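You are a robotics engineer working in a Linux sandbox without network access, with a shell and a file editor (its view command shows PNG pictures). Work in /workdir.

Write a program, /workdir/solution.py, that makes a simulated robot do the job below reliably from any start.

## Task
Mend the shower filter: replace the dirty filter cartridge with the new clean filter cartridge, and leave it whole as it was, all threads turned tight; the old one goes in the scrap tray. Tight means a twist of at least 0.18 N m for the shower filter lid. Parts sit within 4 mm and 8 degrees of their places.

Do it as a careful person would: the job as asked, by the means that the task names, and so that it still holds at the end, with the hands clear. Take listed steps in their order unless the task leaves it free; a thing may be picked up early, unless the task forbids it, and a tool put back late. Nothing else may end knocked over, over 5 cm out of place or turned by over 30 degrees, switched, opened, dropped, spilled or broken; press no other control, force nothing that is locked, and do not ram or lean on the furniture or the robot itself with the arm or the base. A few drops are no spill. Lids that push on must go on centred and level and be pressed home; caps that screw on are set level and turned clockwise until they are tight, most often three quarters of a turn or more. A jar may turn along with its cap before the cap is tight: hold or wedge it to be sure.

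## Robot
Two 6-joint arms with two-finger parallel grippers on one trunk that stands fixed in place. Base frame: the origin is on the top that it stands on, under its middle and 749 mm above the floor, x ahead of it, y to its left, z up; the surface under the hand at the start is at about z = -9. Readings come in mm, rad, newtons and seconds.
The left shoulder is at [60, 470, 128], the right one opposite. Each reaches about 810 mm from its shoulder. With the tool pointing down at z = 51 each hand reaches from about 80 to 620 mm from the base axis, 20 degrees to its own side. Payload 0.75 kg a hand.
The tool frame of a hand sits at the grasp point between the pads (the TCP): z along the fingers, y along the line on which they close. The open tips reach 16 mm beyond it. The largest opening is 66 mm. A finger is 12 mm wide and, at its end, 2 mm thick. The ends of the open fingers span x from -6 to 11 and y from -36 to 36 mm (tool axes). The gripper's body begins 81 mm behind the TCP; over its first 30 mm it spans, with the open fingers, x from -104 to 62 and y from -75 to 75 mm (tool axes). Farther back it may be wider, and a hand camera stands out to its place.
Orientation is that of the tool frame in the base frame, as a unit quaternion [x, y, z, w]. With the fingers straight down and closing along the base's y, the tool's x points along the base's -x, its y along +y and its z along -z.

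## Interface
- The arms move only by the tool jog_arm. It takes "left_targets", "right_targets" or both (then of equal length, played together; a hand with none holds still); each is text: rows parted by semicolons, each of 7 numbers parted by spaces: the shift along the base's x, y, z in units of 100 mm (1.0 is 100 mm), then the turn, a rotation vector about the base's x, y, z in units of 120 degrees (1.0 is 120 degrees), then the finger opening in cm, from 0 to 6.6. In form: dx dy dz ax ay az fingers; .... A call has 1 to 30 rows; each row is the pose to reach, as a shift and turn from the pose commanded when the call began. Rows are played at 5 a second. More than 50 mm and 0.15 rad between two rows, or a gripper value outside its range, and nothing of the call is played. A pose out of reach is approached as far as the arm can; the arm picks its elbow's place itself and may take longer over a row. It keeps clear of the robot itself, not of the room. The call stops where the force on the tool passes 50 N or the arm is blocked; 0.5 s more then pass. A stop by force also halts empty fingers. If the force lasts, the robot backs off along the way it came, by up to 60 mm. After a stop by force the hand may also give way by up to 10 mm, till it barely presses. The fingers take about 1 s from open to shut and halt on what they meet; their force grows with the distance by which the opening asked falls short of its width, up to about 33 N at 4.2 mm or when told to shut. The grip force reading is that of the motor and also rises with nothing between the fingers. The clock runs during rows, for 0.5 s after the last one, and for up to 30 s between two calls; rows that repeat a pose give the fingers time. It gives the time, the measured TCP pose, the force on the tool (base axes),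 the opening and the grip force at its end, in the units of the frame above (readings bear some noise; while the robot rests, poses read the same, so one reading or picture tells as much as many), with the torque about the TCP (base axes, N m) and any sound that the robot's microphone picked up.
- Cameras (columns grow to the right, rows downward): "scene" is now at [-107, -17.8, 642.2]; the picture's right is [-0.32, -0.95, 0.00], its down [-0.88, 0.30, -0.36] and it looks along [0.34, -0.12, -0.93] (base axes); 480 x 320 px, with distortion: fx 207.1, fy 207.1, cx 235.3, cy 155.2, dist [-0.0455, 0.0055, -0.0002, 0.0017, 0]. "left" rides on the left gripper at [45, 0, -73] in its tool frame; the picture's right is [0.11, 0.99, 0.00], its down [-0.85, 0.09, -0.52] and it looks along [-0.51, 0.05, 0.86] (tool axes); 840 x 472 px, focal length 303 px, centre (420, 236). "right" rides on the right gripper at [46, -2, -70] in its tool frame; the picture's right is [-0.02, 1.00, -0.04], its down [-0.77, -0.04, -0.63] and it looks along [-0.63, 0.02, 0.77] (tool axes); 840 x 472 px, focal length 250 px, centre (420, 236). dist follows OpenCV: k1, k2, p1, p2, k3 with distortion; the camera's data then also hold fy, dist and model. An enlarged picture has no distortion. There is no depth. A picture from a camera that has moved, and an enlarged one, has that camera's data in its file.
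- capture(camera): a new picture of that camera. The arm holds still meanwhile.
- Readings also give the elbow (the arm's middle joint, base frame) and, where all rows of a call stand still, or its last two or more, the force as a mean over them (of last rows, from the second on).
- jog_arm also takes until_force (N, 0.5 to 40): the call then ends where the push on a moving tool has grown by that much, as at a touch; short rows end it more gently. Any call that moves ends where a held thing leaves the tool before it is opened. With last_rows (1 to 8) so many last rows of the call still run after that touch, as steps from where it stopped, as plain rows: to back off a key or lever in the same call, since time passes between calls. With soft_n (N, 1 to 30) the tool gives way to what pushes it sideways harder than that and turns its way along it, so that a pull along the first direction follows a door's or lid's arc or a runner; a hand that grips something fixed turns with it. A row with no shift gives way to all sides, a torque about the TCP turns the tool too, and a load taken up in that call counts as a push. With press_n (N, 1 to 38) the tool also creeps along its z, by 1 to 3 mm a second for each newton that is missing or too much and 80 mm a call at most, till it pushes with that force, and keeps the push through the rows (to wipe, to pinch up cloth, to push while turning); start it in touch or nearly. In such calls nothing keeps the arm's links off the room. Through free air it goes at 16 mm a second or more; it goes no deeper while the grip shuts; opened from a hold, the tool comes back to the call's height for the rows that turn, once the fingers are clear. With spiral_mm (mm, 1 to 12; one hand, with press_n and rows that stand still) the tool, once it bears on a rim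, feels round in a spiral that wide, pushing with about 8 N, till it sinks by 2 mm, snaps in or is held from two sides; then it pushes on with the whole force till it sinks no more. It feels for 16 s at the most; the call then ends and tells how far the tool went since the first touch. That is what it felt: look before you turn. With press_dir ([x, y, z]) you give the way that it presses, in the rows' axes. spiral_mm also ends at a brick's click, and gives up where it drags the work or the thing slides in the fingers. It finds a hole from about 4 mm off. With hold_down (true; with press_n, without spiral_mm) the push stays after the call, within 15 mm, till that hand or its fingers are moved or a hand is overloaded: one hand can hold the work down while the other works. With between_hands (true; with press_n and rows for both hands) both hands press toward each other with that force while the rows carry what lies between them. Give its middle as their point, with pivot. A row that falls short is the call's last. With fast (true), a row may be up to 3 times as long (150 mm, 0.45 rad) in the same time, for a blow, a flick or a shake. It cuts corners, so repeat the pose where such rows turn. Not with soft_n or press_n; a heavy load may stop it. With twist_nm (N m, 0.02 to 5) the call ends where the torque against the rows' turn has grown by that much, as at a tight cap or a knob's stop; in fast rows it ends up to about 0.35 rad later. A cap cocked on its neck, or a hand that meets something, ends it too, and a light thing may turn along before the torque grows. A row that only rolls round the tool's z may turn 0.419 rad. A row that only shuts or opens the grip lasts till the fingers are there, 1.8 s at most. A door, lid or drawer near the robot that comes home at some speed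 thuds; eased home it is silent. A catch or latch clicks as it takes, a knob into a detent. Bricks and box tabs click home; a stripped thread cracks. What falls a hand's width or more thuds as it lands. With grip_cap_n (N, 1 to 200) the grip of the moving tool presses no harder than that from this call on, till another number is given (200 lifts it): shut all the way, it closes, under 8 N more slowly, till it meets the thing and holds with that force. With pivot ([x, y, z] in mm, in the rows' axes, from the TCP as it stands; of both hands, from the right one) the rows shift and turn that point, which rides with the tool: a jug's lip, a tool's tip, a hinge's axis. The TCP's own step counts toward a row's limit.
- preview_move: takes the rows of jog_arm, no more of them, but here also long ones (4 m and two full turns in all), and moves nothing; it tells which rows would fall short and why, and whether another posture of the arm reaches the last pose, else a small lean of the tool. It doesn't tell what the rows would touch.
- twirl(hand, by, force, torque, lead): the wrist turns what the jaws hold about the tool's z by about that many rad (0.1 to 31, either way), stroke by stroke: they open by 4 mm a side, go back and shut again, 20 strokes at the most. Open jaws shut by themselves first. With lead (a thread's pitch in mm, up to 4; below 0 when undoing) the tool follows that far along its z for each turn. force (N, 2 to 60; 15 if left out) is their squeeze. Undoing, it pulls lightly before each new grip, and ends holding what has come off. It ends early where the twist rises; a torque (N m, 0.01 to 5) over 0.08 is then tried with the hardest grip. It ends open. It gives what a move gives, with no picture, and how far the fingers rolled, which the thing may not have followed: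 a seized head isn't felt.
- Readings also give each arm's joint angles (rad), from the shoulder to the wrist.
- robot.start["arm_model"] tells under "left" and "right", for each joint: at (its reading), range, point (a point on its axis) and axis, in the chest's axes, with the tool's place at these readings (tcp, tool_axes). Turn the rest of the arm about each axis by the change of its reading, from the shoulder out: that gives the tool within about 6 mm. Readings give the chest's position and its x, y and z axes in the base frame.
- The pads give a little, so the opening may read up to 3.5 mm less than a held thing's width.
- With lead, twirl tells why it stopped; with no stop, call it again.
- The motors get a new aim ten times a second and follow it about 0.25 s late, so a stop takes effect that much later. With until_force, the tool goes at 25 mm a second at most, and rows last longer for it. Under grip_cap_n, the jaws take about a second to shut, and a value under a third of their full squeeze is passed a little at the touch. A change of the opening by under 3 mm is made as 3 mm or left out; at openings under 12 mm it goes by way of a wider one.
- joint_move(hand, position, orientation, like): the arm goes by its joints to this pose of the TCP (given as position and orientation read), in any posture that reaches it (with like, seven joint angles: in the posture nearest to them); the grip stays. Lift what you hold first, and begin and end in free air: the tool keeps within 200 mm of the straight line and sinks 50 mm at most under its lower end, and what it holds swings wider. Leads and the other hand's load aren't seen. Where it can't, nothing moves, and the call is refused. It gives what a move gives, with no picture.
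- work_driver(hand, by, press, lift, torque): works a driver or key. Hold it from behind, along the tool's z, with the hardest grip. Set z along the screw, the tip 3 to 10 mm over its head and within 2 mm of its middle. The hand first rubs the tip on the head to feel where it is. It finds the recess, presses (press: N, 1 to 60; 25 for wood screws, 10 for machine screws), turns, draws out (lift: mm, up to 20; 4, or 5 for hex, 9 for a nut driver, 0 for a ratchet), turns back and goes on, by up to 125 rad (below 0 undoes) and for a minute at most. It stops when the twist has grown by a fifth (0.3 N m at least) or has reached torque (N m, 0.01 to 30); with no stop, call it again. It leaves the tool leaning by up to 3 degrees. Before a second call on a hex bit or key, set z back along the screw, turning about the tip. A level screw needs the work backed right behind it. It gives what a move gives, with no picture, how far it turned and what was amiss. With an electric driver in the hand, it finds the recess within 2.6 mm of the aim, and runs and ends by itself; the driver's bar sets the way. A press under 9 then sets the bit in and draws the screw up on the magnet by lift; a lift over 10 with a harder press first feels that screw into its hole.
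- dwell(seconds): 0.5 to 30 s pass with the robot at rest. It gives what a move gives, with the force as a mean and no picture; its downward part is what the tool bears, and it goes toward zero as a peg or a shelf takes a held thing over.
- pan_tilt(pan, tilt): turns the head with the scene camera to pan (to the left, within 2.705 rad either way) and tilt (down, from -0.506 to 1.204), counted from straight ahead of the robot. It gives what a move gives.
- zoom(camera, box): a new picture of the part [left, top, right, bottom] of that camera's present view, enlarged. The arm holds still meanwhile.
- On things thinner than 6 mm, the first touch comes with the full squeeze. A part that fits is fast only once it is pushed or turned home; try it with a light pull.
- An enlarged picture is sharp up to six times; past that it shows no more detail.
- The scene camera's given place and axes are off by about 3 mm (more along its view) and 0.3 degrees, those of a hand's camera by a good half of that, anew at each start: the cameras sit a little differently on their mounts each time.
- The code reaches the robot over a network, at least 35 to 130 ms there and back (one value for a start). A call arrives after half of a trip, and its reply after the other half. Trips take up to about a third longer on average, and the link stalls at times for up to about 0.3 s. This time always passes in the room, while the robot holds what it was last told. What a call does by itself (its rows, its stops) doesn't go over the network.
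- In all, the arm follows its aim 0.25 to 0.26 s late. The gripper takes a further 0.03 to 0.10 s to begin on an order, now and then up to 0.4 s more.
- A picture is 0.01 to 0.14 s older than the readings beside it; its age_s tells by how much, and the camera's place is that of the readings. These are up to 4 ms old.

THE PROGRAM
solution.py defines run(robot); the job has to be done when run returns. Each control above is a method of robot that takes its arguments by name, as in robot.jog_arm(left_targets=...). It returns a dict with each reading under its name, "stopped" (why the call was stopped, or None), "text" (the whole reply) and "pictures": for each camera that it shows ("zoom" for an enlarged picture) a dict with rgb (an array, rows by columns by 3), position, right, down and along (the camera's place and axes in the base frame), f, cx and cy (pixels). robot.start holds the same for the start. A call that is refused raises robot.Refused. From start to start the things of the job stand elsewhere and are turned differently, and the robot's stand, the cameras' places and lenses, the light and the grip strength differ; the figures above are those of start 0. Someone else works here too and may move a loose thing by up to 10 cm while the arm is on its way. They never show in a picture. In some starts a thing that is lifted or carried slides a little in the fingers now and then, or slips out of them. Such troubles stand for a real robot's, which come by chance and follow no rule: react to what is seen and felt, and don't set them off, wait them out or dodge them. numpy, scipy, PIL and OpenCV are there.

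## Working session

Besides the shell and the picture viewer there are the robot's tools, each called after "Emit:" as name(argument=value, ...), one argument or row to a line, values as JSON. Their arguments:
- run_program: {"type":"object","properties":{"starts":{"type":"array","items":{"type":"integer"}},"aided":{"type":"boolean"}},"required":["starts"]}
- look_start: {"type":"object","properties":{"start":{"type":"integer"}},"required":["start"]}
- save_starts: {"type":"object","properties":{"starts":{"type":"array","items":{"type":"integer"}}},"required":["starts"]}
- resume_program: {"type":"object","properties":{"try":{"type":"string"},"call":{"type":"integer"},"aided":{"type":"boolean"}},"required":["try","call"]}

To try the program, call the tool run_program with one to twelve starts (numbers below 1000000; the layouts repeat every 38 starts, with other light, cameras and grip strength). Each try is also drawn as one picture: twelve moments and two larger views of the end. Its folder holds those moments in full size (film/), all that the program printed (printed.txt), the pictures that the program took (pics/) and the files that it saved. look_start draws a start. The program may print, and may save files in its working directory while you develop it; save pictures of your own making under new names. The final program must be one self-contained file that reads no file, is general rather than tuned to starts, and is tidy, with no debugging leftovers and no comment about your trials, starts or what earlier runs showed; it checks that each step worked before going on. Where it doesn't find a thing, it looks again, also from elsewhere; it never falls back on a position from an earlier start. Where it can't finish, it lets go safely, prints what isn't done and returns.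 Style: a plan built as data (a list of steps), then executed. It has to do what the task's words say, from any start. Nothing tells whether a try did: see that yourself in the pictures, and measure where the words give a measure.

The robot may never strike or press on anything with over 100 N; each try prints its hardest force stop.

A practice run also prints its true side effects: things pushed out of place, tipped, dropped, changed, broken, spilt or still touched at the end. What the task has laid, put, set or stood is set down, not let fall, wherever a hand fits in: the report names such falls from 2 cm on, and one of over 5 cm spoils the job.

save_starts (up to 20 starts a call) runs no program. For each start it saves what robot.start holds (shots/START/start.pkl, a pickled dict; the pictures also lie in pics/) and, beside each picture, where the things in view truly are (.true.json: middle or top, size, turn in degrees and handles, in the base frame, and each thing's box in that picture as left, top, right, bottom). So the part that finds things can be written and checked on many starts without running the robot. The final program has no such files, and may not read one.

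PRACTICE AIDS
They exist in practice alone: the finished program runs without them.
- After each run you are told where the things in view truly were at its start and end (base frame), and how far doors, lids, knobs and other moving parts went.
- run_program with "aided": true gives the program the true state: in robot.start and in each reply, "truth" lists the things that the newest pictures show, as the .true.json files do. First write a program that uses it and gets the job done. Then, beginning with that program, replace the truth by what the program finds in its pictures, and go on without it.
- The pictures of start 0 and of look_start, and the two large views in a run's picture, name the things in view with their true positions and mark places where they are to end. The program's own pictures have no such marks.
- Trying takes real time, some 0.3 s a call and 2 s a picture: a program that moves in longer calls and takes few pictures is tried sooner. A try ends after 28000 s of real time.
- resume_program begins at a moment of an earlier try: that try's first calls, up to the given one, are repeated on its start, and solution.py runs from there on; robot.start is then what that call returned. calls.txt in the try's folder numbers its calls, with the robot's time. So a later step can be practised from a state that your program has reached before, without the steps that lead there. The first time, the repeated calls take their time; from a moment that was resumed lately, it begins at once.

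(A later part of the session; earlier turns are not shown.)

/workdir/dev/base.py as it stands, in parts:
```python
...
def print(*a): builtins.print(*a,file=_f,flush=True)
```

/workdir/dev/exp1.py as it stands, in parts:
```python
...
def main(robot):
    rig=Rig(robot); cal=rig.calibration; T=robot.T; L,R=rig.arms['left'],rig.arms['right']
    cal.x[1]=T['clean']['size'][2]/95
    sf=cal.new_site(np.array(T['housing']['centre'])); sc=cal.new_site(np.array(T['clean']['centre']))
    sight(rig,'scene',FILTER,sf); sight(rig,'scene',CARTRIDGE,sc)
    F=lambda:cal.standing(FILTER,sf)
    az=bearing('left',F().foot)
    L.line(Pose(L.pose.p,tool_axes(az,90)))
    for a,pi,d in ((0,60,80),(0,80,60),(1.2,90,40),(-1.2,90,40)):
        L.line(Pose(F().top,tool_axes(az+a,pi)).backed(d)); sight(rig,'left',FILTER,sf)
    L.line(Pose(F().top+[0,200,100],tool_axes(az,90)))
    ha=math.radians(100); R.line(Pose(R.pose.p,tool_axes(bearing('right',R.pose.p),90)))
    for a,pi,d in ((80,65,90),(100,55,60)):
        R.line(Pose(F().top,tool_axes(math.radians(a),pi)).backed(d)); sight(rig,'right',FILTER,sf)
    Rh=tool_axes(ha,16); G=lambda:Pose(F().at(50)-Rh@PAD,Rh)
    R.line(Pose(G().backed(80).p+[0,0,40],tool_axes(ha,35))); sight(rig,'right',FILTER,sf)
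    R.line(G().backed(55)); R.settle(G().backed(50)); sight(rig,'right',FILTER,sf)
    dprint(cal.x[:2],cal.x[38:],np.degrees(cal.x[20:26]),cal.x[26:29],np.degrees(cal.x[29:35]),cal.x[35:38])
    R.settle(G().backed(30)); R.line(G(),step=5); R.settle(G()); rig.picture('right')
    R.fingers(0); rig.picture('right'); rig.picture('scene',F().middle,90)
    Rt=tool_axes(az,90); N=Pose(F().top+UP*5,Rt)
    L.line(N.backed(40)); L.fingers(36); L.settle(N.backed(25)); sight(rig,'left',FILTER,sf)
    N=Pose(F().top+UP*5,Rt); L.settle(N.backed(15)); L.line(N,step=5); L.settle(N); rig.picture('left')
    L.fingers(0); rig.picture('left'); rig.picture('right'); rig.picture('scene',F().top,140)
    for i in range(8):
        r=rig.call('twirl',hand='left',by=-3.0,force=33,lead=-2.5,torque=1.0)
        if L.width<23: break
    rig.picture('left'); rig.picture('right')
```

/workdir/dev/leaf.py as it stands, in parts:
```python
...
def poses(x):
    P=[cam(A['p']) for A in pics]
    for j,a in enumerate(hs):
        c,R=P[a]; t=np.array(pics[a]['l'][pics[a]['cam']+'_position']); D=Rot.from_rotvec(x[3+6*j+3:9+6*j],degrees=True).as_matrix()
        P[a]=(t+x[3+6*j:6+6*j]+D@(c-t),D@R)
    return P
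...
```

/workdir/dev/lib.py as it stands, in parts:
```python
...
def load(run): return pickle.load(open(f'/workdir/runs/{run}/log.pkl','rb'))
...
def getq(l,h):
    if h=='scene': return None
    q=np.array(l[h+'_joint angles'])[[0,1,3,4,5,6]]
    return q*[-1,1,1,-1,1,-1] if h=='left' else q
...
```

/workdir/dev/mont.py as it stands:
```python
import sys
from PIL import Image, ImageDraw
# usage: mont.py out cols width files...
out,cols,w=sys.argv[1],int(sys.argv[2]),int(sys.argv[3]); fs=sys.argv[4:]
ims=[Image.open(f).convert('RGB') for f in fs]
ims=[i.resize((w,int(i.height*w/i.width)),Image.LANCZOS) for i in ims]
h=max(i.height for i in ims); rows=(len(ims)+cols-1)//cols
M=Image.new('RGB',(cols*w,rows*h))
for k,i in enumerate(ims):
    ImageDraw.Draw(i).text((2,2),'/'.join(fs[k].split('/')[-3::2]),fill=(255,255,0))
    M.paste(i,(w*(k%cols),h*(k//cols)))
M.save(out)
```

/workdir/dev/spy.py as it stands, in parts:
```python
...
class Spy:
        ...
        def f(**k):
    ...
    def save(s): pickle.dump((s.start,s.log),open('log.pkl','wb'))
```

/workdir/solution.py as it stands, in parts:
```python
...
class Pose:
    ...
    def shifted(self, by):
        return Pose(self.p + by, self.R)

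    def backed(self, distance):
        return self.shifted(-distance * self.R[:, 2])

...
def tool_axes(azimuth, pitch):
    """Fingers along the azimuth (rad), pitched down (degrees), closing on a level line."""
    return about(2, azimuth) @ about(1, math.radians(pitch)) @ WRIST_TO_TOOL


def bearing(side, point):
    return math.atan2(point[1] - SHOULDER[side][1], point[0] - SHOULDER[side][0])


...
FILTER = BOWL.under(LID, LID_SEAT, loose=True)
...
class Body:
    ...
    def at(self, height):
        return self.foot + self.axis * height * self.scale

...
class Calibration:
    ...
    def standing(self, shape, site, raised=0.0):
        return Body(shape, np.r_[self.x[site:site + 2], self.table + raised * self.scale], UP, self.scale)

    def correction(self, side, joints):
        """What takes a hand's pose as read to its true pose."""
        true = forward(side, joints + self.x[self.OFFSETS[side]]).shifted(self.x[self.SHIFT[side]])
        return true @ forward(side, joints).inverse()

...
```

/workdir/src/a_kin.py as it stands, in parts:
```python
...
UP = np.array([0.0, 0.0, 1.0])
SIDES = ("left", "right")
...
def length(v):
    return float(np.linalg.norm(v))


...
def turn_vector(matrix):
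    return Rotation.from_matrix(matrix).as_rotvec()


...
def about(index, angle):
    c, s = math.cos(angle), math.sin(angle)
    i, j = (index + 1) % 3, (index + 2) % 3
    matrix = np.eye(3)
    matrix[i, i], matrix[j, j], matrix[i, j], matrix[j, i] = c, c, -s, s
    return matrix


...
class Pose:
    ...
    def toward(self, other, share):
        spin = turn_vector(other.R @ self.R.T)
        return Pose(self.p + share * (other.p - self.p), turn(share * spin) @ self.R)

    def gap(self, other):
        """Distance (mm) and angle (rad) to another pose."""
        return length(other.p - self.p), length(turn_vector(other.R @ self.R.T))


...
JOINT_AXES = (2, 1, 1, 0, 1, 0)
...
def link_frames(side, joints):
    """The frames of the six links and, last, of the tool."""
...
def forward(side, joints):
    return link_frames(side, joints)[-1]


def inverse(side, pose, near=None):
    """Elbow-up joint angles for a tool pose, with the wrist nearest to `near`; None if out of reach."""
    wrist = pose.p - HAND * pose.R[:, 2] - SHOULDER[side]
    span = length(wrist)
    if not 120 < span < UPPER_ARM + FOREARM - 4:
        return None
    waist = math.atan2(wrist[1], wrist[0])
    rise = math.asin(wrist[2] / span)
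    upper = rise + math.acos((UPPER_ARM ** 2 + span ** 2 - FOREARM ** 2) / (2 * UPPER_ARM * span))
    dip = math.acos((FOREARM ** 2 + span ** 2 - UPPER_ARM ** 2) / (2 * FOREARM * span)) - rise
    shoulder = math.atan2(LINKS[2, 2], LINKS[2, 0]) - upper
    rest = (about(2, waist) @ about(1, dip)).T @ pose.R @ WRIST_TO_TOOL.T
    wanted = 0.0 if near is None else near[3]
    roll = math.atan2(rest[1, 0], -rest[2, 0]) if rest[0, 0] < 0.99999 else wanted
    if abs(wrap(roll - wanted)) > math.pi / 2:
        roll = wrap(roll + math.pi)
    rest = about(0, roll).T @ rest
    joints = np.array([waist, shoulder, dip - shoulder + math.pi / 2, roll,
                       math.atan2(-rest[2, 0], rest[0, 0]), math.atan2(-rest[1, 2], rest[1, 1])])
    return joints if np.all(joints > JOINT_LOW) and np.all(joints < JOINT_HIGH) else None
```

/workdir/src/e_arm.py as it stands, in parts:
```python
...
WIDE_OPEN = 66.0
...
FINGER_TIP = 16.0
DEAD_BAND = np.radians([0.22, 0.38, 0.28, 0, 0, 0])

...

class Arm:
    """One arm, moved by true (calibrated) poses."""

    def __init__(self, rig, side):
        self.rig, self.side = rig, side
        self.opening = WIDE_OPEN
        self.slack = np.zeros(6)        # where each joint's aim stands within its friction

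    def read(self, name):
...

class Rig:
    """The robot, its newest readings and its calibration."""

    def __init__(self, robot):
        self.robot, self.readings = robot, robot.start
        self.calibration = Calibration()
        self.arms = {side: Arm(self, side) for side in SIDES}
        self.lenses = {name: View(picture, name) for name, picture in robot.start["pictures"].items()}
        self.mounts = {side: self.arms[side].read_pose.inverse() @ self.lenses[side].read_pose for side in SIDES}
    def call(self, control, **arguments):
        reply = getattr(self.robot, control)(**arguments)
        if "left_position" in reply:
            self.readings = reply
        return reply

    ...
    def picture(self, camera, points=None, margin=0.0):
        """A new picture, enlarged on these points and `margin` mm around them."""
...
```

```bash
cd /workdir && python - <<'EOF'
s=open('src/e_arm.py').read()
a=s.index('class Arm:'); b=s.index('class Rig:')
new='''def sag(joints):
    """How far gravity draws the soft joints from their aims."""
    frames = link_frames("right", np.r_[0, joints[1:]])
    upper, fore = (frames[2].p - frames[1].p)[0] / 300, (frames[4].p - frames[2].p)[0] / 300
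    hand = frames[6].R[:, 2]
    moment = np.cross(hand, -UP)
    return np.radians([0, 0.5 * upper + 0.31 * fore + 0.06 * hand[0], 0.79 * fore + 0.16 * hand[0],
                       0.75 * moment @ frames[3].R[:, 0], 0.1 * moment @ frames[4].R[:, 1], 0])


class Arm:
    """One arm, moved by true (calibrated) poses."""

    def __init__(self, rig, side):
        self.rig, self.side = rig, side
        self.opening = WIDE_OPEN
        self.slack = np.zeros(6)        # where each joint's aim stands within its friction
        self.aim = self.led(self.read_pose, self.joints, -sag(self.joints))     # the pose last commanded

    def read(self, name):
        return np.array(self.rig.readings[f"{self.side}_{name}"], float)

    @property
    def joints(self):
        angles = self.read("joint angles")[[0, 1, 3, 4, 5, 6]]
        return angles * [-1, 1, 1, -1, 1, -1] if self.side == "left" else angles

    @property
    def read_pose(self):
        return Pose(self.read("position"), forward(self.side, self.joints).R)

    @property
    def pose(self):
        return self.rig.calibration.correction(self.side, self.joints) @ self.read_pose

    @property
    def width(self):
        return float(self.read("gripper_width"))

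    def led(self, pose, joints, lead):
        """The pose with its joints put forward by `lead`."""
        return forward(self.side, joints + lead) @ forward(self.side, joints).inverse() @ pose

    def joint_steps(self, joints, start, end):
        """The small joint changes that take one pose to another."""
        slopes = jacobian(self.side, joints) * POSE_WEIGHT[:, None]
        miss = np.r_[end.p - start.p, turn_vector(end.R @ start.R.T)] * POSE_WEIGHT
        return np.linalg.solve(slopes.T @ slopes + 100 * np.eye(6), slopes.T @ miss)

    def play(self, aims, **options):
        """Command these poses, one a row."""
        before = self.joints
        rows = [(*(aim.p - self.aim.p) / 100, *np.degrees(turn_vector(aim.R @ self.aim.R.T)) / 120,
                 self.opening / 10) for aim in aims]
        text = ";".join(" ".join(f"{v:.6f}" for v in row) for row in rows)
        reply = self.rig.call("jog_arm", **{f"{self.side}_targets": text}, **options)
        moved = self.joints - before
        self.slack = np.where(np.abs(moved) > 0.003, DEAD_BAND * np.sign(moved), self.slack)
        self.aim = aims[-1]
        return reply

    def follow(self, poses, rest=1, **options):
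        """Go through true poses, one a row, taking up each joint's friction where it turns back."""
        calibration = self.rig.calibration
        joints, slack, previous, aims = self.joints, self.slack, self.read_pose, []
        bias = self.joint_steps(joints, previous, self.aim) + sag(joints) - slack
        for pose in poses:
            for _ in range(2):
                wanted = calibration.correction(self.side, joints).inverse() @ pose
                solved = inverse(self.side, wanted, joints)
                joints = joints if solved is None else solved
            slack = np.clip(slack + 2.5 * self.joint_steps(joints, previous, wanted), -DEAD_BAND, DEAD_BAND)
            aims.append(self.led(wanted, joints, bias + slack - sag(joints)))
            previous = wanted
        aims += aims[-1:] * rest
        for first in range(0, len(aims), 30):
            self.slack = slack
            reply = self.play(aims[first:first + 30], **options)
            if reply["stopped"]:
                break
        return reply

    def line(self, goal, step=20.0, **options):
        start = self.pose
        distance, angle = start.gap(goal)
        count = max(1, math.ceil(distance / step), math.ceil(angle / 0.1))
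        return self.follow([start.toward(goal, (i + 1) / count) for i in range(count)], **options)

    def settle(self, goal, within=1.0, tries=7):
        """Creep onto a nearby pose; tells whether the hand got there."""
        for attempt in range(tries + 1):
            distance, angle = self.pose.gap(goal)
            if distance < within * (1 + 0.1 * attempt) and angle < 0.008 * max(1.0, within):
                return True
            if attempt < tries:
                self.line(goal)
        return False

    def push(self, shift, roll=0.0, step=5.0, roll_step=0.4, **options):
        """Shift the aim and roll it about its own axis, whatever the hand does."""
        count = max(1, math.ceil(length(shift) / step), math.ceil(abs(roll) / roll_step))
        return self.play([Pose(self.aim.p + share * shift, self.aim.R @ about(2, share * roll))
                          for share in np.arange(1, count + 1) / count], **options)

    def fingers(self, opening, **options):
        self.opening = float(np.clip(opening, 0, WIDE_OPEN))
        return self.play([self.aim] * 3, **options)


'''
s=s[:a]+new+s[b:]
s=s.replace('DEAD_BAND = np','POSE_WEIGHT = np.array([1, 1, 1, 200, 200, 200.0])\nDEAD_BAND = np')
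open('src/e_arm.py','w').write(s)
s=open('src/a_kin.py').read()
s=s.replace('def inverse(side, pose, near=None):','''def jacobian(side, joints):
    """How the tool shifts and turns with each joint."""
    frames = link_frames(side, joints)
    axes = np.array([frame.R[:, i] for frame, i in zip(frames, JOINT_AXES)])
    return np.c_[np.cross(axes, frames[6].p - np.array([frame.p for frame in frames[:6]])), axes].T


def inverse(side, pose, near=None):''')
open('src/a_kin.py','w').write(s)
s=open('dev/spy.py').read()
s+='''
def keep(obj,rig):
    r=rig.robot; rig.robot=None
    import types
    def flat(o,seen):
        if isinstance(o,(list,tuple)) and not hasattr(o,'_fields'): return ('L',type(o).__name__,[flat(x,seen) for x in o])
        if isinstance(o,dict): return ('D',{k:flat(v,seen) for k,v in o.items()})
        if hasattr(o,'__dict__') and type(o).__name__ in globals():
            if id(o) in seen: return ('R',id(o))
            seen[id(o)]=o; return ('O',type(o).__name__,id(o),{k:flat(v,seen) for k,v in o.__dict__.items()})
        return ('V',o)
    pickle.dump(flat(obj,{}),open('state.pkl','wb')); rig.robot=r
def restore(path):
    def build(f,seen):
        if f[0]=='L': return (list if f[1]=='list' else tuple)([build(x,seen) for x in f[2]])
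        if f[0]=='D': return {k:build(v,seen) for k,v in f[1].items()}
        if f[0]=='R': return seen[f[1]]
        if f[0]=='O':
            o=object.__new__(globals()[f[1]]); seen[f[2]]=o
            o.__dict__.update({k:build(v,seen) for k,v in f[3].items()}); return o
        return f[1]
    return build(pickle.load(open(path,'rb')),{})
'''
open('dev/spy.py','w').write(s)
s=open('dev/exp1.py').read()
a=s.index('    for i in range(8):')
s=s[:a]+'''    L.fingers(40)
    for k in range(3):
        L.fingers(40); L.push(0*UP,2.7-L.joints[5]); L.fingers(0)
        for i in range(3): L.push(UP*1.8/6.283*2,-1.8)
        rig.picture('right')
    keep((rig,sf,sc),rig)
'''
open('dev/exp3.py','w').write(s)
EOF
python - <<'EOF'
exec(open('/workdir/dev/lib.py').read())
st,log=load('009_start1')
for h in SIDES:
  print(np.array([np.degrees(turn_vector(forward(h,getq(l,h)).R.T@Rotation.from_quat(l[h+'_orientation']).as_matrix())) for n,k,r,l in log]).mean(0))
EOF
cd /workdir; cat src/[a-e]_*.py dev/spy.py dev/exp3.py > solution.py
```

```text
[ 0.03 -0.01 -0.05]
[-0.02 -0.03  0.08]
```

Emit:
run_program(
  starts=[1],
  aided=true,
)

```text
start 1: the program ran to its end; ended at 101 s after 77 calls; force stops 0; side effects: sf body is still touched; sf lid is still touched; picture: runs/011_start1/film.png
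truly, at the start (base frame, mm): shower filter housing middle [200.0, 39.0, 41.0], turned 75.0 degrees; clean filter cartridge middle [222.0, 189.0, 50.0], turned 126.0 degrees; shower filter lid middle [200.0, 39.0, 108.0], turned -173.0 degrees; dirty filter cartridge middle [200.0, 39.0, 65.0], turned 75.0 degrees; scrap tray top [88.0, -157.0, 3.0], turned 80.0 degrees; scrap tray middle [88.0, -157.0, 13.0], turned 80.0 degrees
truly, at the end (base frame, mm): shower filter housing middle [201.0, 39.0, 41.0], turned 75.0 degrees; clean filter cartridge middle [222.0, 189.0, 50.0], turned 126.0 degrees; shower filter lid middle [201.0, 39.0, 114.0], turned 33.0 degrees; dirty filter cartridge middle [201.0, 39.0, 65.0], turned 75.0 degrees; scrap tray top [88.0, -157.0, 3.0], turned 80.0 degrees; scrap tray middle [88.0, -157.0, 13.0], turned 80.0 degrees; leaflet middle [-220.0, 69.0, 132.0], turned 72.0 degrees
```

```bash
cd /workdir && tail -45 runs/011_start1/out.txt | cut -c1-200
```

```text
34 captu camera=right
35 jog_a  R n3 d(0.0 0.0 0.0) r0 -> (187.4 35.2 47.3) q6 -2.68 F(-0 -0 0) Tz 0.02 w54.7 g32 | housi 201,39,41 y75 t0 | lid 201,39,109 y-173 t0 | dirty 201,39,65 y75 t0
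36 captu camera=right
37 zoom camera=scene
38 jog_a  L n12 d(6.1 -200.5 -53.9) r1 -> (208.1 46.8 187.0) q6 -0.05 F(-4 12 -5) Tz -0.06 w65.9 g0
39 jog_a  L n3 d(0.0 0.0 0.0) r0 -> (207.8 46.6 187.0) q6 -0.04 F(-4 9 -3) Tz -0.12 w35.8 g0
40 jog_a  L n2 d(-3.0 -0.1 -16.4) r0 -> (208.4 44.6 174.8) q6 -0.04 F(2 -3 4) Tz -0.12 w35.8 g0
41 jog_a  L n2 d(-3.1 0.6 2.0) r0 -> (203.8 44.9 170.9) q6 -0.04 F(4 -9 3) Tz -0.11 w35.8 g0
42 jog_a  L n2 d(5.3 -0.5 8.1) r1 -> (203.5 44.9 170.9) q6 -0.04 F(-0 -2 -3) Tz -0.01 w35.8 g0
43 jog_a  L n2 d(1.7 0.3 2.7) r0 -> (204.3 45.1 172.9) q6 -0.04 F(-0 1 -5) Tz 0.01 w35.8 g0
44 zoom camera=left
  q 0.53 su 2.3
45 jog_a  L n2 d(0.7 1.2 -16.6) r1 -> (205.9 43.1 166.6) q6 -0.03 F(1 -7 3) Tz -0.09 w35.8 g0
46 jog_a  L n2 d(-0.4 1.6 -4.6) r1 -> (204.9 45.0 165.7) q6 -0.03 F(0 -3 2) Tz -0.04 w35.8 g0
47 jog_a  L n2 d(0.6 -0.2 -2.2) r0 -> (206.6 46.4 163.9) q6 -0.03 F(1 -3 4) Tz 0.04 w35.8 g0
48 jog_a  L n2 d(-3.7 -4.8 2.6) r1 -> (206.5 46.8 163.0) q6 -0.03 F(-4 12 -4) Tz 0.02 w35.8 g0
49 jog_a  L n2 d(-1.1 -1.9 0.6) r1 -> (205.2 45.1 163.5) q6 -0.03 F(-4 12 -5) Tz 0.12 w35.8 g0
50 jog_a  L n4 d(1.3 2.2 -17.8) r0 -> (205.4 43.8 148.5) q6 -0.03 F(2 -3 2) Tz -0.05 w35.8 g0
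51 captu camera=left
52 jog_a  L n3 d(0.0 0.0 0.0) r0 -> (206.0 44.7 148.3) q6 -0.03 F(-1 5 -0) Tz 0.00 w19.5 g33
53 captu camera=left
54 captu camera=right
55 zoom camera=scene
56 jog_a  L n3 d(0.0 0.0 0.0) r0 -> (205.7 44.5 148.3) q6 -0.03 F(-0 -3 -0) Tz 0.03 w39.4 g0
57 jog_a  L n3 d(0.0 0.0 0.0) r0 -> (205.7 44.5 148.3) q6 -0.03 F(0 -2 0) Tz 0.02 w39.4 g0
58 jog_a  L n7 d(0.0 0.0 0.0) r153 -> (204.8 43.7 147.7) q6 -2.69 F(1 -2 2) Tz 0.03 w39.4 g0
59 jog_a  L n3 d(0.0 0.0 0.0) r0 -> (206.1 44.1 147.6) q6 -2.70 F(2 -3 4) Tz 0.03 w19.5 g34 | lid 201,38,109 y-173 t0
60 jog_a  L n5 d(0.0 0.0 0.6) r103 -> (206.5 44.6 148.2) q6 -0.92 F(1 -0 6) Tz -0.14 w19.5 g33 | lid 201,38,109 y-71 t0
61 jog_a  L n5 d(0.0 0.0 0.6) r103 -> (206.0 44.7 148.5) q6 0.89 F(2 -4 5) Tz -0.15 w19.5 g34 | lid 201,39,110 y33 t0
62 jog_a  L n5 d(0.0 0.0 0.6) r103 -> (206.4 44.5 149.2) q6 2.68 F(3 -4 4) Tz -0.13 w19.5 g33 | lid 201,39,110 y136 t0
63 captu camera=right
64 jog_a  L n3 d(0.0 0.0 0.0) r0 -> (206.4 43.7 149.0) q6 2.69 F(2 -3 2) Tz 0.01 w39.7 g0
65 jog_a  L n14 d(0.0 0.0 0.0) r51 -> (204.8 45.9 148.5) q6 -2.68 F(-2 5 -1) Tz 0.11 w39.7 g0
66 jog_a  L n3 d(0.0 0.0 0.0) r0 -> (205.5 45.7 149.3) q6 -2.69 F(0 1 0) Tz 0.08 w19.5 g33 | housi 202,38,41 y75 t0
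67 jog_a  L n5 d(0.0 0.0 0.6) r103 -> (205.8 44.3 149.7) q6 -0.90 F(-1 5 0) Tz -0.17 w19.5 g33 | housi 201,39,41 y75 t0 | lid 201,39,111 y-122 t0
68 jog_a  L n5 d(0.0 0.0 0.6) r103 -> (206.2 45.2 150.4) q6 0.89 F(-1 7 -0) Tz -0.18 w19.5 g33 | housi 200,39,41 y75 t0 | lid 200,40,112 y-19 t0 | dirty 200,39,65 y75 t0
69 jog_a  L n5 d(0.0 0.0 0.6) r103 -> (205.6 46.1 151.0) q6 2.70 F(0 1 4) Tz -0.16 w19.5 g33 | lid 200,39,112 y84 t0
70 captu camera=right | lid 200,39,112 y85 t0
71 jog_a  L n3 d(0.0 0.0 0.0) r0 -> (204.2 45.2 151.0) q6 2.71 F(1 -3 1) Tz 0.05 w39.7 g0 | housi 201,39,41 y75 t0 | lid 201,39,112 y85 t0 | dirty 201,39,65 y75 t0
72 jog_a  L n14 d(0.0 0.0 0.0) r50 -> (205.0 45.8 150.6) q6 -2.69 F(-1 3 0) Tz 0.10 w39.7 g0
73 jog_a  L n3 d(0.0 0.0 0.0) r0 -> (205.1 46.3 151.1) q6 -2.69 F(-2 8 -0) Tz 0.09 w19.5 g33 | lid 201,39,112 y84 t0
74 jog_a  L n5 d(0.0 0.0 0.6) r103 -> (205.2 44.2 151.6) q6 -0.91 F(2 -3 4) Tz -0.12 w19.5 g34 | lid 201,39,113 y-174 t0
75 jog_a  L n5 d(0.0 0.0 0.6) r103 -> (207.2 45.1 152.1) q6 0.89 F(2 3 3) Tz -0.14 w19.5 g33 | lid 201,39,114 y-70 t0
76 jog_a  L n5 d(0.0 0.0 0.6) r103 -> (206.1 46.3 152.6) q6 2.69 F(1 2 5) Tz -0.17 w19.5 g33 | lid 201,39,114 y33 t0
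77 captu camera=right
```

```bash
cd /workdir && cat > dev/exp4.py <<'EOF'
def run(robot):
    robot=Spy(robot)
    try: main(robot)
    finally: robot.save()
def main(robot):
    rig,sf,sc=restore('/workdir/runs/011_start1/state.pkl'); rig.robot=robot; L,R=rig.arms['left'],rig.arms['right']
    for k in range(3):
        L.fingers(40); L.push(0*UP,2.7-L.joints[5]); L.fingers(0)
        for i in range(3): L.push(UP*1.8/6.283*2,-1.8)
        rig.picture('right')
    keep((rig,sf,sc),rig)
EOF
cat src/[a-e]_*.py dev/spy.py dev/exp4.py > solution.py
```

```text
(no output)
```

Emit:
resume_program(
  try="011_start1",
  call=77,
  aided=true,
)

```text
start 1: the program ran to its end; ended at 136 s after 21 calls; force stops 0; side effects: sf body is still touched; sf lid is still touched; picture: runs/012_start1/film.png
truly, at the start (base frame, mm): shower filter housing middle [200.0, 39.0, 41.0], turned 75.0 degrees; clean filter cartridge middle [222.0, 189.0, 50.0], turned 126.0 degrees; shower filter lid middle [200.0, 39.0, 108.0], turned -173.0 degrees; dirty filter cartridge middle [200.0, 39.0, 65.0], turned 75.0 degrees; scrap tray top [88.0, -157.0, 3.0], turned 80.0 degrees; scrap tray middle [88.0, -157.0, 13.0], turned 80.0 degrees
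truly, at the end (base frame, mm): shower filter housing middle [200.0, 39.0, 41.0], turned 76.0 degrees; clean filter cartridge middle [222.0, 189.0, 50.0], turned 126.0 degrees; shower filter lid middle [199.0, 39.0, 116.0], turned -121.0 degrees; dirty filter cartridge middle [200.0, 39.0, 65.0], turned 76.0 degrees; scrap tray top [88.0, -157.0, 3.0], turned 80.0 degrees; scrap tray middle [88.0, -157.0, 13.0], turned 80.0 degrees; leaflet middle [-220.0, 69.0, 132.0], turned 72.0 degrees
```

```bash
cd /workdir && cat $(ls -d runs/* | tail -1)/out.txt | cut -c1-200
```

```text
1 jog_a  L n3 d(0.0 0.0 0.0) r0 -> (211.4 46.8 152.9) q6 2.70 F(2 -1 1) Tz -0.01 w39.4 g0 | housi 201,39,41 y76 t1 | lid 200,39,114 y33 t1 | dirty 200,39,65 y76 t1
2 jog_a  L n14 d(0.0 0.0 0.0) r51 -> (205.4 45.4 152.6) q6 -2.68 F(-3 6 -1) Tz 0.07 w39.7 g0 | housi 200,39,41 y76 t1 | lid 200,40,114 y33 t1
3 jog_a  L n3 d(0.0 0.0 0.0) r0 -> (205.6 45.5 153.0) q6 -2.69 F(-1 5 2) Tz 0.10 w19.5 g33 | housi 201,39,41 y75 t1 | dirty 201,39,65 y76 t1
4 jog_a  L n5 d(0.0 0.0 0.6) r103 -> (206.1 45.3 153.3) q6 -0.91 F(0 5 4) Tz -0.17 w19.5 g33 | housi 201,39,41 y76 t0 | lid 201,39,115 y135 t0 | dirty 201,39,65 y76 t0
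5 jog_a  L n5 d(0.0 0.0 0.6) r103 -> (206.0 45.1 153.5) q6 0.89 F(-1 6 3) Tz -0.16 w19.5 g32 | lid 201,39,115 y-122 t0
6 jog_a  L n5 d(0.0 0.0 0.6) r103 -> (206.2 45.1 153.6) q6 2.69 F(1 3 4) Tz -0.14 w19.5 g33 | lid 201,39,115 y-19 t1
7 captu camera=right
8 jog_a  L n3 d(0.0 0.0 0.0) r0 -> (206.0 45.0 153.5) q6 2.70 F(0 2 0) Tz -0.10 w39.4 g0 | lid 201,39,115 y-19 t0
9 jog_a  L n14 d(0.0 0.0 0.0) r50 -> (205.0 45.2 153.5) q6 -2.69 F(-2 7 -2) Tz 0.09 w39.4 g0
10 jog_a  L n3 d(0.0 0.0 0.0) r0 -> (207.1 44.8 153.7) q6 -2.69 F(-0 2 1) Tz 0.04 w19.5 g34
11 jog_a  L n5 d(0.0 0.0 0.6) r103 -> (206.1 45.9 153.6) q6 -0.91 F(-0 5 -3) Tz -0.12 w19.5 g33 | lid 201,39,115 y83 t0
12 jog_a  L n5 d(0.0 0.0 0.6) r103 -> (205.4 45.5 153.6) q6 0.89 F(-2 7 -3) Tz -0.12 w19.5 g33 | lid 201,39,115 y-174 t0
13 jog_a  L n5 d(0.0 0.0 0.6) r103 -> (204.4 45.1 153.9) q6 2.69 F(-3 9 -4) Tz -0.07 w19.5 g33 | housi 200,39,41 y76 t0 | lid 199,40,115 y-71 t0 | dirty 200,39,65 y76 t0
14 captu camera=right
15 jog_a  L n3 d(0.0 0.0 0.0) r0 -> (204.3 44.6 153.8) q6 2.70 F(1 -3 1) Tz 0.04 w39.7 g0 | lid 199,40,115 y-70 t0
16 jog_a  L n14 d(0.0 0.0 0.0) r51 -> (204.4 46.1 154.6) q6 -2.68 F(-2 6 -1) Tz 0.11 w39.7 g0
17 jog_a  L n3 d(0.0 0.0 0.0) r0 -> (204.4 45.4 154.6) q6 -2.70 F(-1 4 0) Tz 0.07 w19.5 g33 | lid 199,39,115 y-70 t0
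18 jog_a  L n5 d(0.0 0.0 0.6) r103 -> (204.9 45.2 154.7) q6 -0.91 F(-1 5 0) Tz -0.09 w19.5 g33 | lid 199,39,115 y32 t0
19 jog_a  L n5 d(0.0 0.0 0.6) r103 -> (205.1 45.6 155.4) q6 0.90 F(-1 5 0) Tz -0.16 w19.5 g33 | lid 199,40,116 y136 t1
20 jog_a  L n5 d(0.0 0.0 0.6) r103 -> (204.5 45.6 155.2) q6 2.69 F(-2 8 1) Tz -0.08 w19.5 g33 | lid 199,39,116 y-122 t0
21 captu camera=right | lid 199,39,116 y-121 t0
```

```bash
cd /workdir && python - <<'EOF'
exec(open('/workdir/dev/lib.py').read())
for run,sl in (('011_start1',slice(54,None)),('012_start1',slice(0,4))):
  for n,k,r,l in load(run)[1][sl]:
    if n=='jog_arm': print(np.degrees(getq(l,'left')),l['t'])
EOF
cat > dev/exp4.py <<'EOF'
def run(robot):
    robot=Spy(robot)
    try: main(robot)
    finally: robot.save()
def main(robot):
    rig,sf,sc=restore('/workdir/runs/012_start1/state.pkl'); rig.robot=robot; L,R=rig.arms['left'],rig.arms['right']; cal=rig.calibration
    F=lambda:cal.standing(FILTER,sf)
    z0=L.pose.p[2]
    for i in range(4): L.push(UP*4,step=2)
    rig.picture('right'); L.push(UP*0,2.7)
    L.push(UP*55); rig.picture('right'); rig.picture('left')
    P=L.pose; L.line(P.shifted([-70,90,0])); rig.picture('left');rig.picture('right'); rig.picture('scene',F().at(60),70)
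    P=L.pose; h=z0-(66.4+7)*cal.scale
    L.line(Pose(np.r_[P.p[:2],h+10],P.R)); 
    for i in range(6): L.push(-UP*3)
    L.fingers(66); L.push(UP*60); rig.picture('left')
    az=bearing('left',F().foot)
    L.push(UP*50)
    for a,pi,d in ((0,50,60),(0,70,60),(0,90,40)):
        L.line(Pose(F().at(109),tool_axes(az+a,pi)).backed(d)); rig.picture('left',[F().foot,F().at(109)],40)
    keep((rig,sf,sc),rig)
EOF
cat src/[a-e]_*.py dev/spy.py dev/exp4.py > solution.py
```

```text
[-71.22  19.82  78.21   0.17  83.42   1.72] 67.3
[-71.22  19.82  78.21   0.17  83.42   1.72] 68.5
[-71.22  19.82  78.38  -0.11  83.02 154.3 ] 70.4
[-70.99  19.82  78.38  -0.11  83.02 154.7 ] 72.0
[-71.1   19.71  78.38   0.4   83.19  52.43] 73.6
[-71.22  19.71  78.38   0.29  83.19 -50.82] 75.2
[ -71.1    19.71   78.32    0.29   83.08 -153.72] 76.8
[ -71.1    19.71   78.32    0.17   83.02 -154.01] 78.8
[-71.1   19.71  78.32  -0.    83.71 153.61] 82.3
[-71.1   19.71  78.32   0.11  83.59 153.9 ] 83.9
[-71.22  19.6   78.32   0.17  83.31  51.51] 85.6
[-71.22  19.71  77.98   0.4   83.82 -51.22] 87.2
[ -71.1    19.71   77.98    0.11   84.22 -154.53] 88.8
[ -71.22   19.71   77.98   -0.17   84.   -154.99] 90.7
[-71.22  19.71  77.98   0.11  84.11 153.9 ] 94.2
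[-71.1   19.71  77.92   0.11  84.28 154.3 ] 95.8
[-71.22  19.71  77.81   0.11  83.88  52.08] 97.4
[-71.1   19.6   77.81   0.4   84.   -51.22] 99.0
[ -71.1    19.6    77.69    0.17   84.4  -154.3 ] 100.6
[ -70.47   19.6    77.69    0.29   84.11 -154.7 ] 102.5
[-71.1   19.6   77.69   0.11  84.28 153.61] 105.9
[-71.1   19.6   77.58   0.11  84.4  154.01] 107.5
[-71.1   19.6   77.52   0.17  84.4   52.02] 109.0
```

Emit:
resume_program(
  try="012_start1",
  call=21,
  aided=true,
)

```text
start 1: the program crashed; ended at 44 s after 10 calls; force stops 0; side effects: none; picture: runs/013_start1/film.png
truly, at the start (base frame, mm): shower filter housing middle [200.0, 39.0, 41.0], turned 75.0 degrees; clean filter cartridge middle [222.0, 189.0, 50.0], turned 126.0 degrees; shower filter lid middle [200.0, 39.0, 108.0], turned -173.0 degrees; dirty filter cartridge middle [200.0, 39.0, 65.0], turned 75.0 degrees; scrap tray top [88.0, -157.0, 3.0], turned 80.0 degrees; scrap tray middle [88.0, -157.0, 13.0], turned 80.0 degrees
truly, at the end (base frame, mm): shower filter housing middle [200.0, 39.0, 41.0], turned 75.0 degrees; clean filter cartridge middle [222.0, 189.0, 50.0], turned 126.0 degrees; shower filter lid middle [200.0, 39.0, 108.0], turned -173.0 degrees; dirty filter cartridge middle [200.0, 39.0, 65.0], turned 75.0 degrees; scrap tray top [88.0, -157.0, 3.0], turned 80.0 degrees; scrap tray middle [88.0, -157.0, 13.0], turned 80.0 degrees; leaflet middle [-220.0, 69.0, 132.0], turned 72.0 degrees
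Traceback (most recent call last):
  File "solution.py", line 720, in run
    try: main(robot)
         ~~~~^^^^^^^
  File "solution.py", line 729, in main
    P=L.pose; L.line(P.shifted([-70,90,0])); rig.picture('left');rig.picture('right'); rig.picture('scene',F().at(60),70)
              ~~~~~~^^^^^^^^^^^^^^^^^^^^^^^
  File "solution.py", line 595, in line
    return self.follow([start.toward(goal, (i + 1) / count) for i in range(count)], **options)
           ~~~~~~~~~~~^^^^^^^^^^^^^^^^^^^^^^^^^^^^^^^^^^^^^^^^^^^^^^^^^^^^^^^^^^^^^^^^^^^^^^^^
  File "solution.py", line 586, in follow
    reply = self.play(aims[first:first + 30], **options)
  File "solution.py", line 564, in play
    reply = self.rig.call("jog_arm", **{f"{self.side}_targets": text}, **options)
  File "solution.py", line 629, in call
    reply = getattr(self.robot, control)(**arguments)
  File "solution.py", line 679, in f
    r=getattr(s.r,name)(**k)
Refused: row 1 steps farther than a row can; nothing moved
```

```bash
cd /workdir && cat $(ls -d runs/* | tail -1)/out.txt | cut -c1-200; cat runs/012_start1/calls.txt | tail -3
```

```text
1 jog_a  L n2 d(0.0 0.0 4.0) r0 -> (198.2 245.3 244.4) q6 -0.27 F(-2 2 -5) Tz 0.03 w3.2 g0
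2 jog_a  L n2 d(0.0 0.0 4.0) r0 -> (198.1 245.7 247.9) q6 -0.27 F(-2 -0 -6) Tz 0.06 w0.0 g26
3 jog_a  L n2 d(0.0 0.0 4.0) r0 -> (198.5 245.3 253.4) q6 -0.27 F(-3 1 -6) Tz 0.05 w0.0 g26
4 jog_a  L n2 d(0.0 0.0 4.0) r0 -> (198.3 245.5 256.8) q6 -0.27 F(-3 2 -6) Tz 0.11 w0.0 g26
5 captu camera=right
6 jog_a  L n7 d(0.0 0.0 0.0) r155 -> (199.0 246.6 258.7) q6 -2.96 F(-2 3 -4) Tz 0.08 w0.0 g25
7 jog_a  L n11 d(0.0 0.0 55.0) r0 -> (199.5 245.7 315.3) q6 -2.97 F(-3 6 -8) Tz 0.05 w0.0 g26
8 captu camera=right
9 captu camera=left
96 134.2 s jog_arm
97 135.8 s jog_arm
98 135.9 s capture
```

Emit:
resume_program(
  try="012_start1",
  call=98,
  aided=true,
)

```text
start 1: the program ran to its end; ended at 169 s after 30 calls; force stops 0; side effects: sf body is still touched; picture: runs/014_start1/film.png
truly, at the start (base frame, mm): shower filter housing middle [200.0, 39.0, 41.0], turned 75.0 degrees; clean filter cartridge middle [222.0, 189.0, 50.0], turned 126.0 degrees; shower filter lid middle [200.0, 39.0, 108.0], turned -173.0 degrees; dirty filter cartridge middle [200.0, 39.0, 65.0], turned 75.0 degrees; scrap tray top [88.0, -157.0, 3.0], turned 80.0 degrees; scrap tray middle [88.0, -157.0, 13.0], turned 80.0 degrees
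truly, at the end (base frame, mm): shower filter housing middle [200.0, 39.0, 41.0], turned 76.0 degrees; clean filter cartridge middle [222.0, 189.0, 50.0], turned 126.0 degrees; shower filter lid middle [129.0, 126.0, 37.0], turned 84.0 degrees; dirty filter cartridge middle [200.0, 39.0, 65.0], turned 76.0 degrees; scrap tray top [88.0, -157.0, 3.0], turned 80.0 degrees; scrap tray middle [88.0, -157.0, 13.0], turned 80.0 degrees; leaflet middle [-220.0, 69.0, 132.0], turned 72.0 degrees
```

```bash
cd /workdir && R=$(ls -d runs/* | tail -1); cat $R/out.txt | cut -c1-200; python dev/mont.py dev/v.png 3 600 $(ls $R/pics/*.png | tail -10)
```

```text
1 jog_a  L n2 d(0.0 0.0 4.0) r0 -> (204.2 46.1 157.3) q6 2.70 F(-2 10 -4) Tz -0.08 w19.5 g33 | lid 199,40,118 y-121 t0
2 jog_a  L n2 d(0.0 0.0 4.0) r0 -> (204.2 46.4 158.8) q6 2.70 F(-2 8 -6) Tz -0.06 w19.5 g33 | lid 199,40,119 y-121 t0
3 jog_a  L n2 d(0.0 0.0 4.0) r0 -> (204.0 46.2 162.0) q6 2.70 F(-2 6 -6) Tz -0.03 w19.5 g33 | lid 199,40,122 y-121 t0
4 jog_a  L n2 d(0.0 0.0 4.0) r0 -> (203.9 46.4 165.5) q6 2.70 F(-1 6 -5) Tz -0.11 w19.5 g33 | lid 199,41,125 y-121 t0
5 captu camera=right | lid 199,41,126 y-121 t0
6 jog_a  L n7 d(0.0 0.0 0.0) r155 -> (204.6 45.3 168.9) q6 0.02 F(-2 6 -3) Tz 0.10 w19.5 g33 | lid 199,40,129 y85 t1
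7 jog_a  L n11 d(0.0 0.0 55.0) r0 -> (204.6 44.9 225.6) q6 0.01 F(-4 12 -6) Tz 0.07 w19.5 g33 | lid 199,40,186 y84 t1
8 captu camera=right
9 captu camera=left
10 jog_a  L n7 d(-71.1 91.4 -0.1) r0 -> (136.0 133.6 227.4) q6 0.11 F(4 -10 3) Tz -0.12 w19.5 g33 | lid 130,128,188 y84 t1
11 captu camera=left
12 captu camera=right
13 zoom camera=scene
14 jog_a  L n9 d(0.6 -2.6 -146.8) r1 -> (136.6 132.7 87.0) q6 0.11 F(1 -2 4) Tz -0.01 w19.5 g33 | lid 130,126,47 y84 t1
15 jog_a  L n1 d(0.0 0.0 -3.0) r0 -> (136.7 132.2 84.9) q6 0.11 F(1 -2 4) Tz -0.07 w19.5 g33 | lid 130,126,45 y84 t1
16 jog_a  L n1 d(0.0 0.0 -3.0) r0 -> (135.8 132.3 81.8) q6 0.11 F(0 -1 4) Tz -0.12 w19.5 g33 | lid 130,126,42 y84 t1
17 jog_a  L n1 d(0.0 0.0 -3.0) r0 -> (135.8 132.5 79.1) q6 0.11 F(1 -1 4) Tz -0.08 w19.5 g33 | lid 130,126,39 y84 t1
18 jog_a  L n1 d(0.0 0.0 -3.0) r0 -> (135.8 132.4 77.0) q6 0.11 F(0 -2 10) Tz -0.05 w19.5 g33 | lid 129,126,37 y84 t0
19 jog_a  L n1 d(0.0 0.0 -3.0) r0 -> (135.7 132.1 76.9) q6 0.11 F(-1 2 12) Tz -0.03 w19.5 g33
20 jog_a  L n1 d(0.0 0.0 -3.0) r0 -> (135.5 132.1 76.7) q6 0.11 F(-1 3 19) Tz -0.05 w19.5 g33
21 jog_a  L n3 d(0.0 0.0 0.0) r0 -> (135.3 132.3 76.7) q6 0.11 F(-1 2 0) Tz 0.05 w65.9 g0
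22 jog_a  L n12 d(0.0 0.0 60.0) r0 -> (134.4 137.1 116.9) q6 0.11 F(0 1 -6) Tz -0.05 w65.9 g0
23 captu camera=left
24 jog_a  L n10 d(0.0 0.0 50.0) r0 -> (134.4 135.5 167.5) q6 0.11 F(1 1 -6) Tz -0.10 w65.9 g0
25 jog_a  L n9 d(62.2 -52.8 -13.3) r41 -> (194.4 78.6 158.0) q6 -0.02 F(2 -10 1) Tz 0.07 w65.9 g0
26 zoom camera=left
27 jog_a  L n5 d(3.4 -18.3 8.2) r20 -> (196.8 65.1 166.5) q6 -0.04 F(-5 9 -3) Tz 0.05 w65.9 g0
28 zoom camera=left
29 jog_a  L n5 d(9.5 -19.0 -13.2) r20 -> (205.8 44.7 153.9) q6 -0.03 F(-5 11 -3) Tz -0.01 w65.9 g0
30 zoom camera=left
```

View /workdir/dev/v.png

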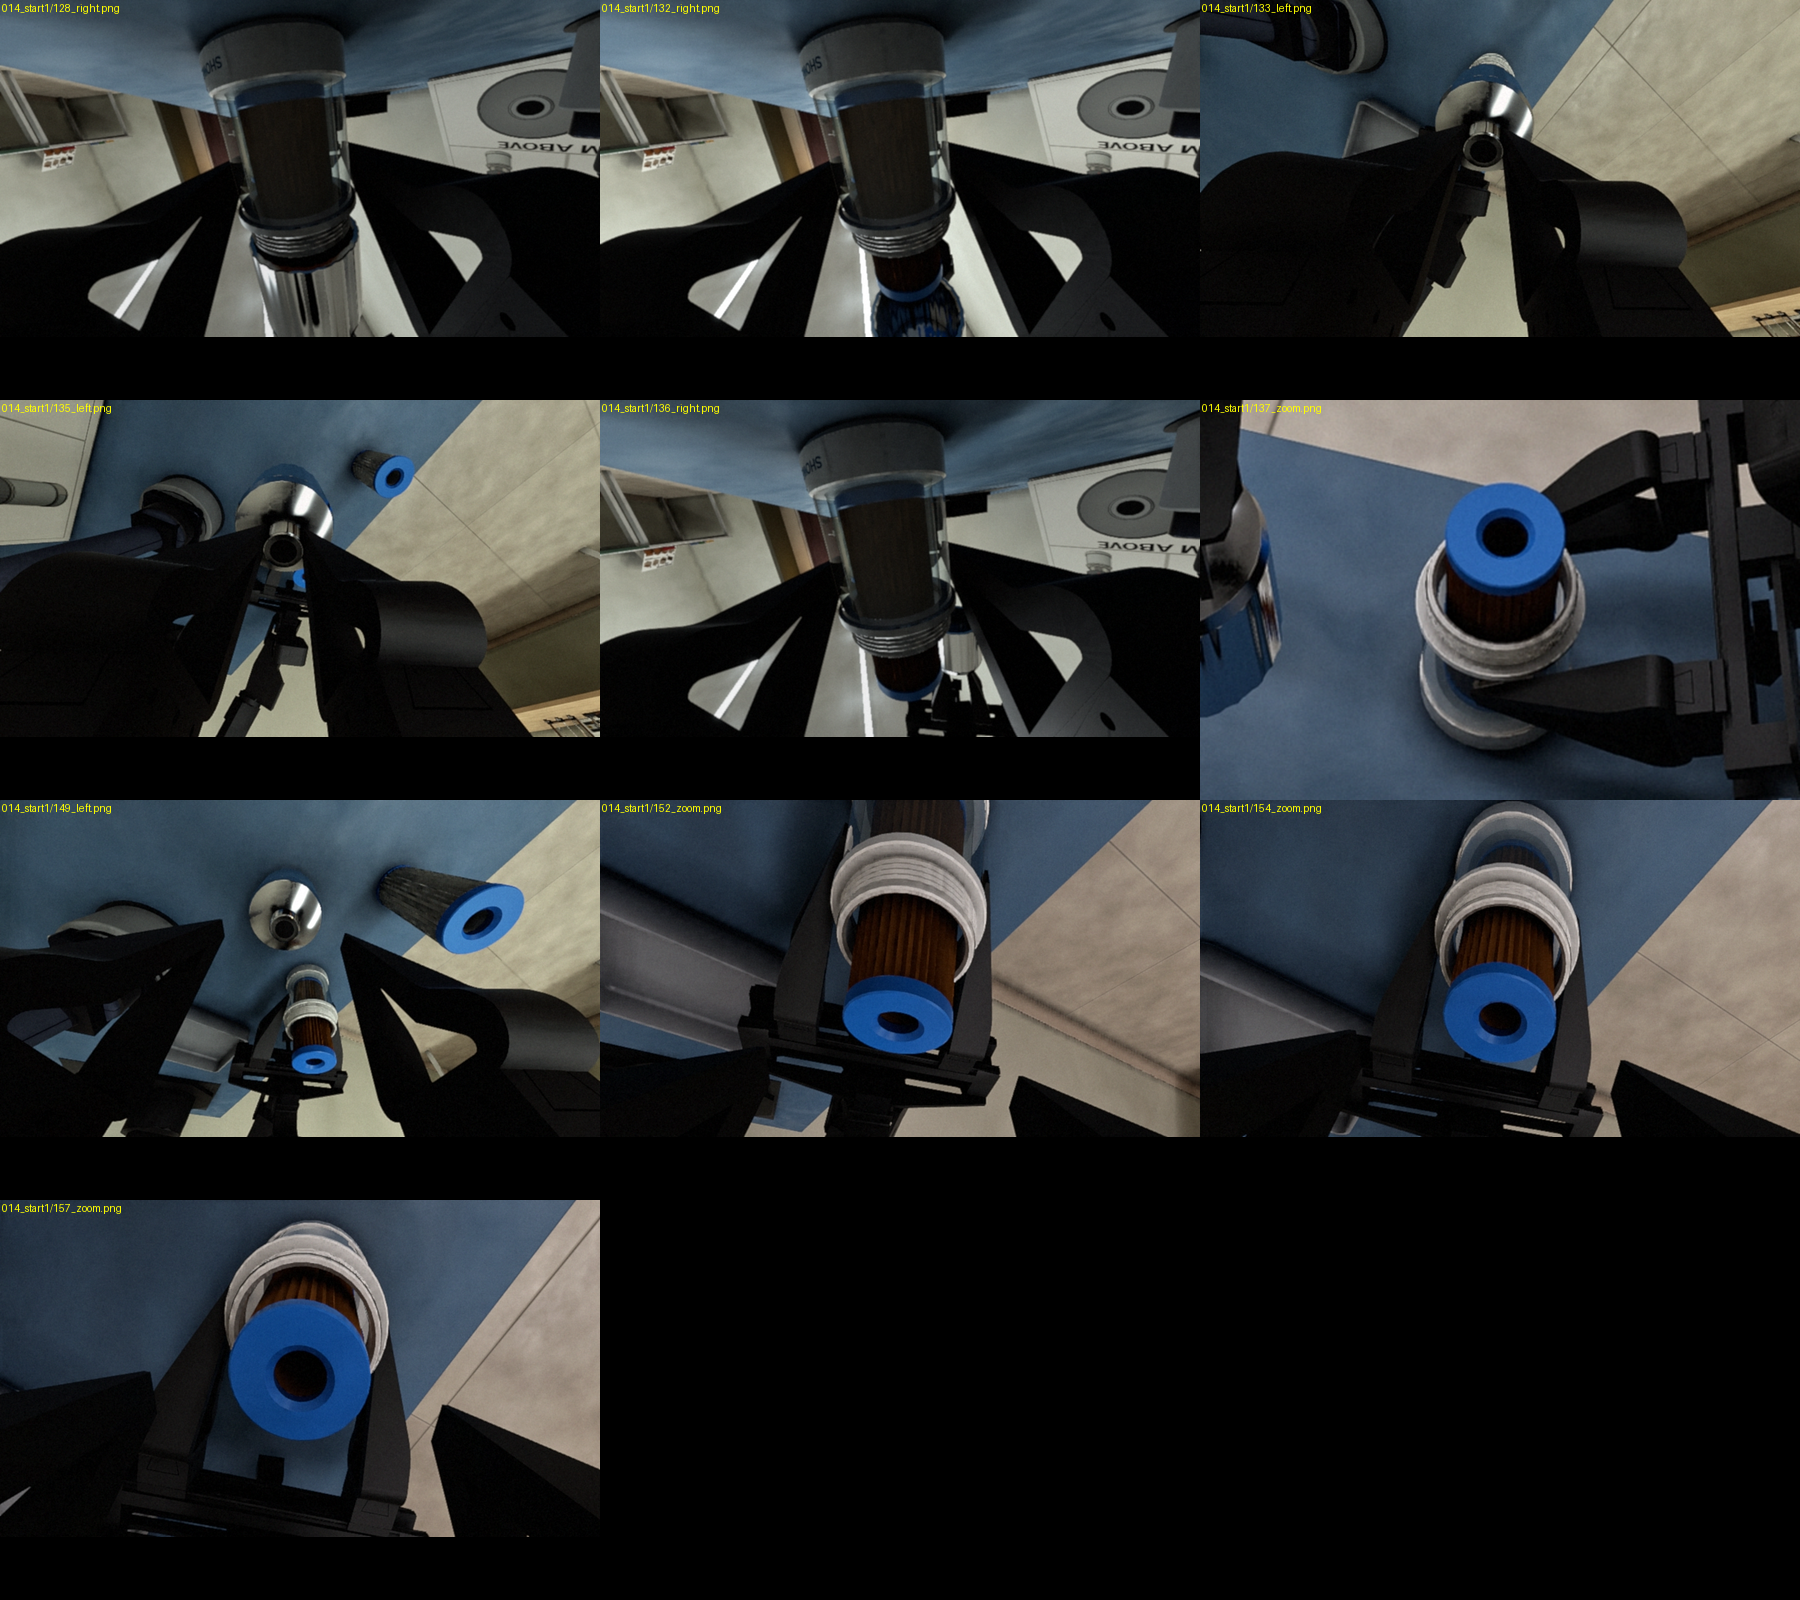

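```bash
cd /workdir && cat > dev/exp4.py <<'EOF'
def run(robot):
    robot=Spy(robot)
    try: main(robot)
    finally: robot.save()
def main(robot):
    rig,sf,sc=restore('/workdir/runs/014_start1/state.pkl'); rig.robot=robot; L,R=rig.arms['left'],rig.arms['right']; cal=rig.calibration
    F=lambda:cal.standing(FILTER,sf)
    az=bearing('left',F().foot); G=Pose(F().at(109)-UP*3,tool_axes(az,90))
    L.settle(G.backed(25)); L.line(G,step=5); L.settle(G); L.fingers(0); rig.picture('left'); rig.picture('scene',F().top,140)
    for i in range(6): L.push(UP*5,step=2.5)
    rig.picture('right')
    L.push(UP*30); rig.picture('right');  L.push(UP*45); rig.picture('right'); rig.picture('left'); rig.picture('scene',F().at(80),80)
    P=L.pose; L.line(P.shifted([0,-0,30])); rig.picture('left',[F().foot,F().at(80)],40); 
    L.settle(G.backed(85).shifted([2,0,0])); L.line(G.backed(25).shifted([2,0,0]),step=5); rig.picture('right')
    for i in range(8): L.push(-UP*4,step=2)
    rig.picture('right'); L.fingers(66); L.push(UP*60)
    keep((rig,sf,sc),rig)
EOF
cat src/[a-e]_*.py dev/spy.py dev/exp4.py > solution.py; tail -1 runs/014_start1/calls.txt
```

```text
128 168.6 s zoom
```

Emit:
resume_program(
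  try="014_start1",
  call=128,
  aided=true,
)

```text
start 1: the program ran to its end; ended at 216 s after 47 calls; force stops 0; side effects: sf body is still touched; picture: runs/015_start1/film.png
truly, at the start (base frame, mm): shower filter housing middle [200.0, 39.0, 41.0], turned 75.0 degrees; clean filter cartridge middle [222.0, 189.0, 50.0], turned 126.0 degrees; shower filter lid middle [200.0, 39.0, 108.0], turned -173.0 degrees; dirty filter cartridge middle [200.0, 39.0, 65.0], turned 75.0 degrees; scrap tray top [88.0, -157.0, 3.0], turned 80.0 degrees; scrap tray middle [88.0, -157.0, 13.0], turned 80.0 degrees
truly, at the end (base frame, mm): shower filter housing middle [201.0, 39.0, 41.0], turned 76.0 degrees; clean filter cartridge middle [222.0, 189.0, 50.0], turned 126.0 degrees; shower filter lid middle [129.0, 126.0, 37.0], turned 84.0 degrees; dirty filter cartridge middle [201.0, 39.0, 65.0], turned 77.0 degrees; scrap tray top [88.0, -157.0, 3.0], turned 80.0 degrees; scrap tray middle [88.0, -157.0, 13.0], turned 80.0 degrees; leaflet middle [-220.0, 69.0, 132.0], turned 72.0 degrees
```

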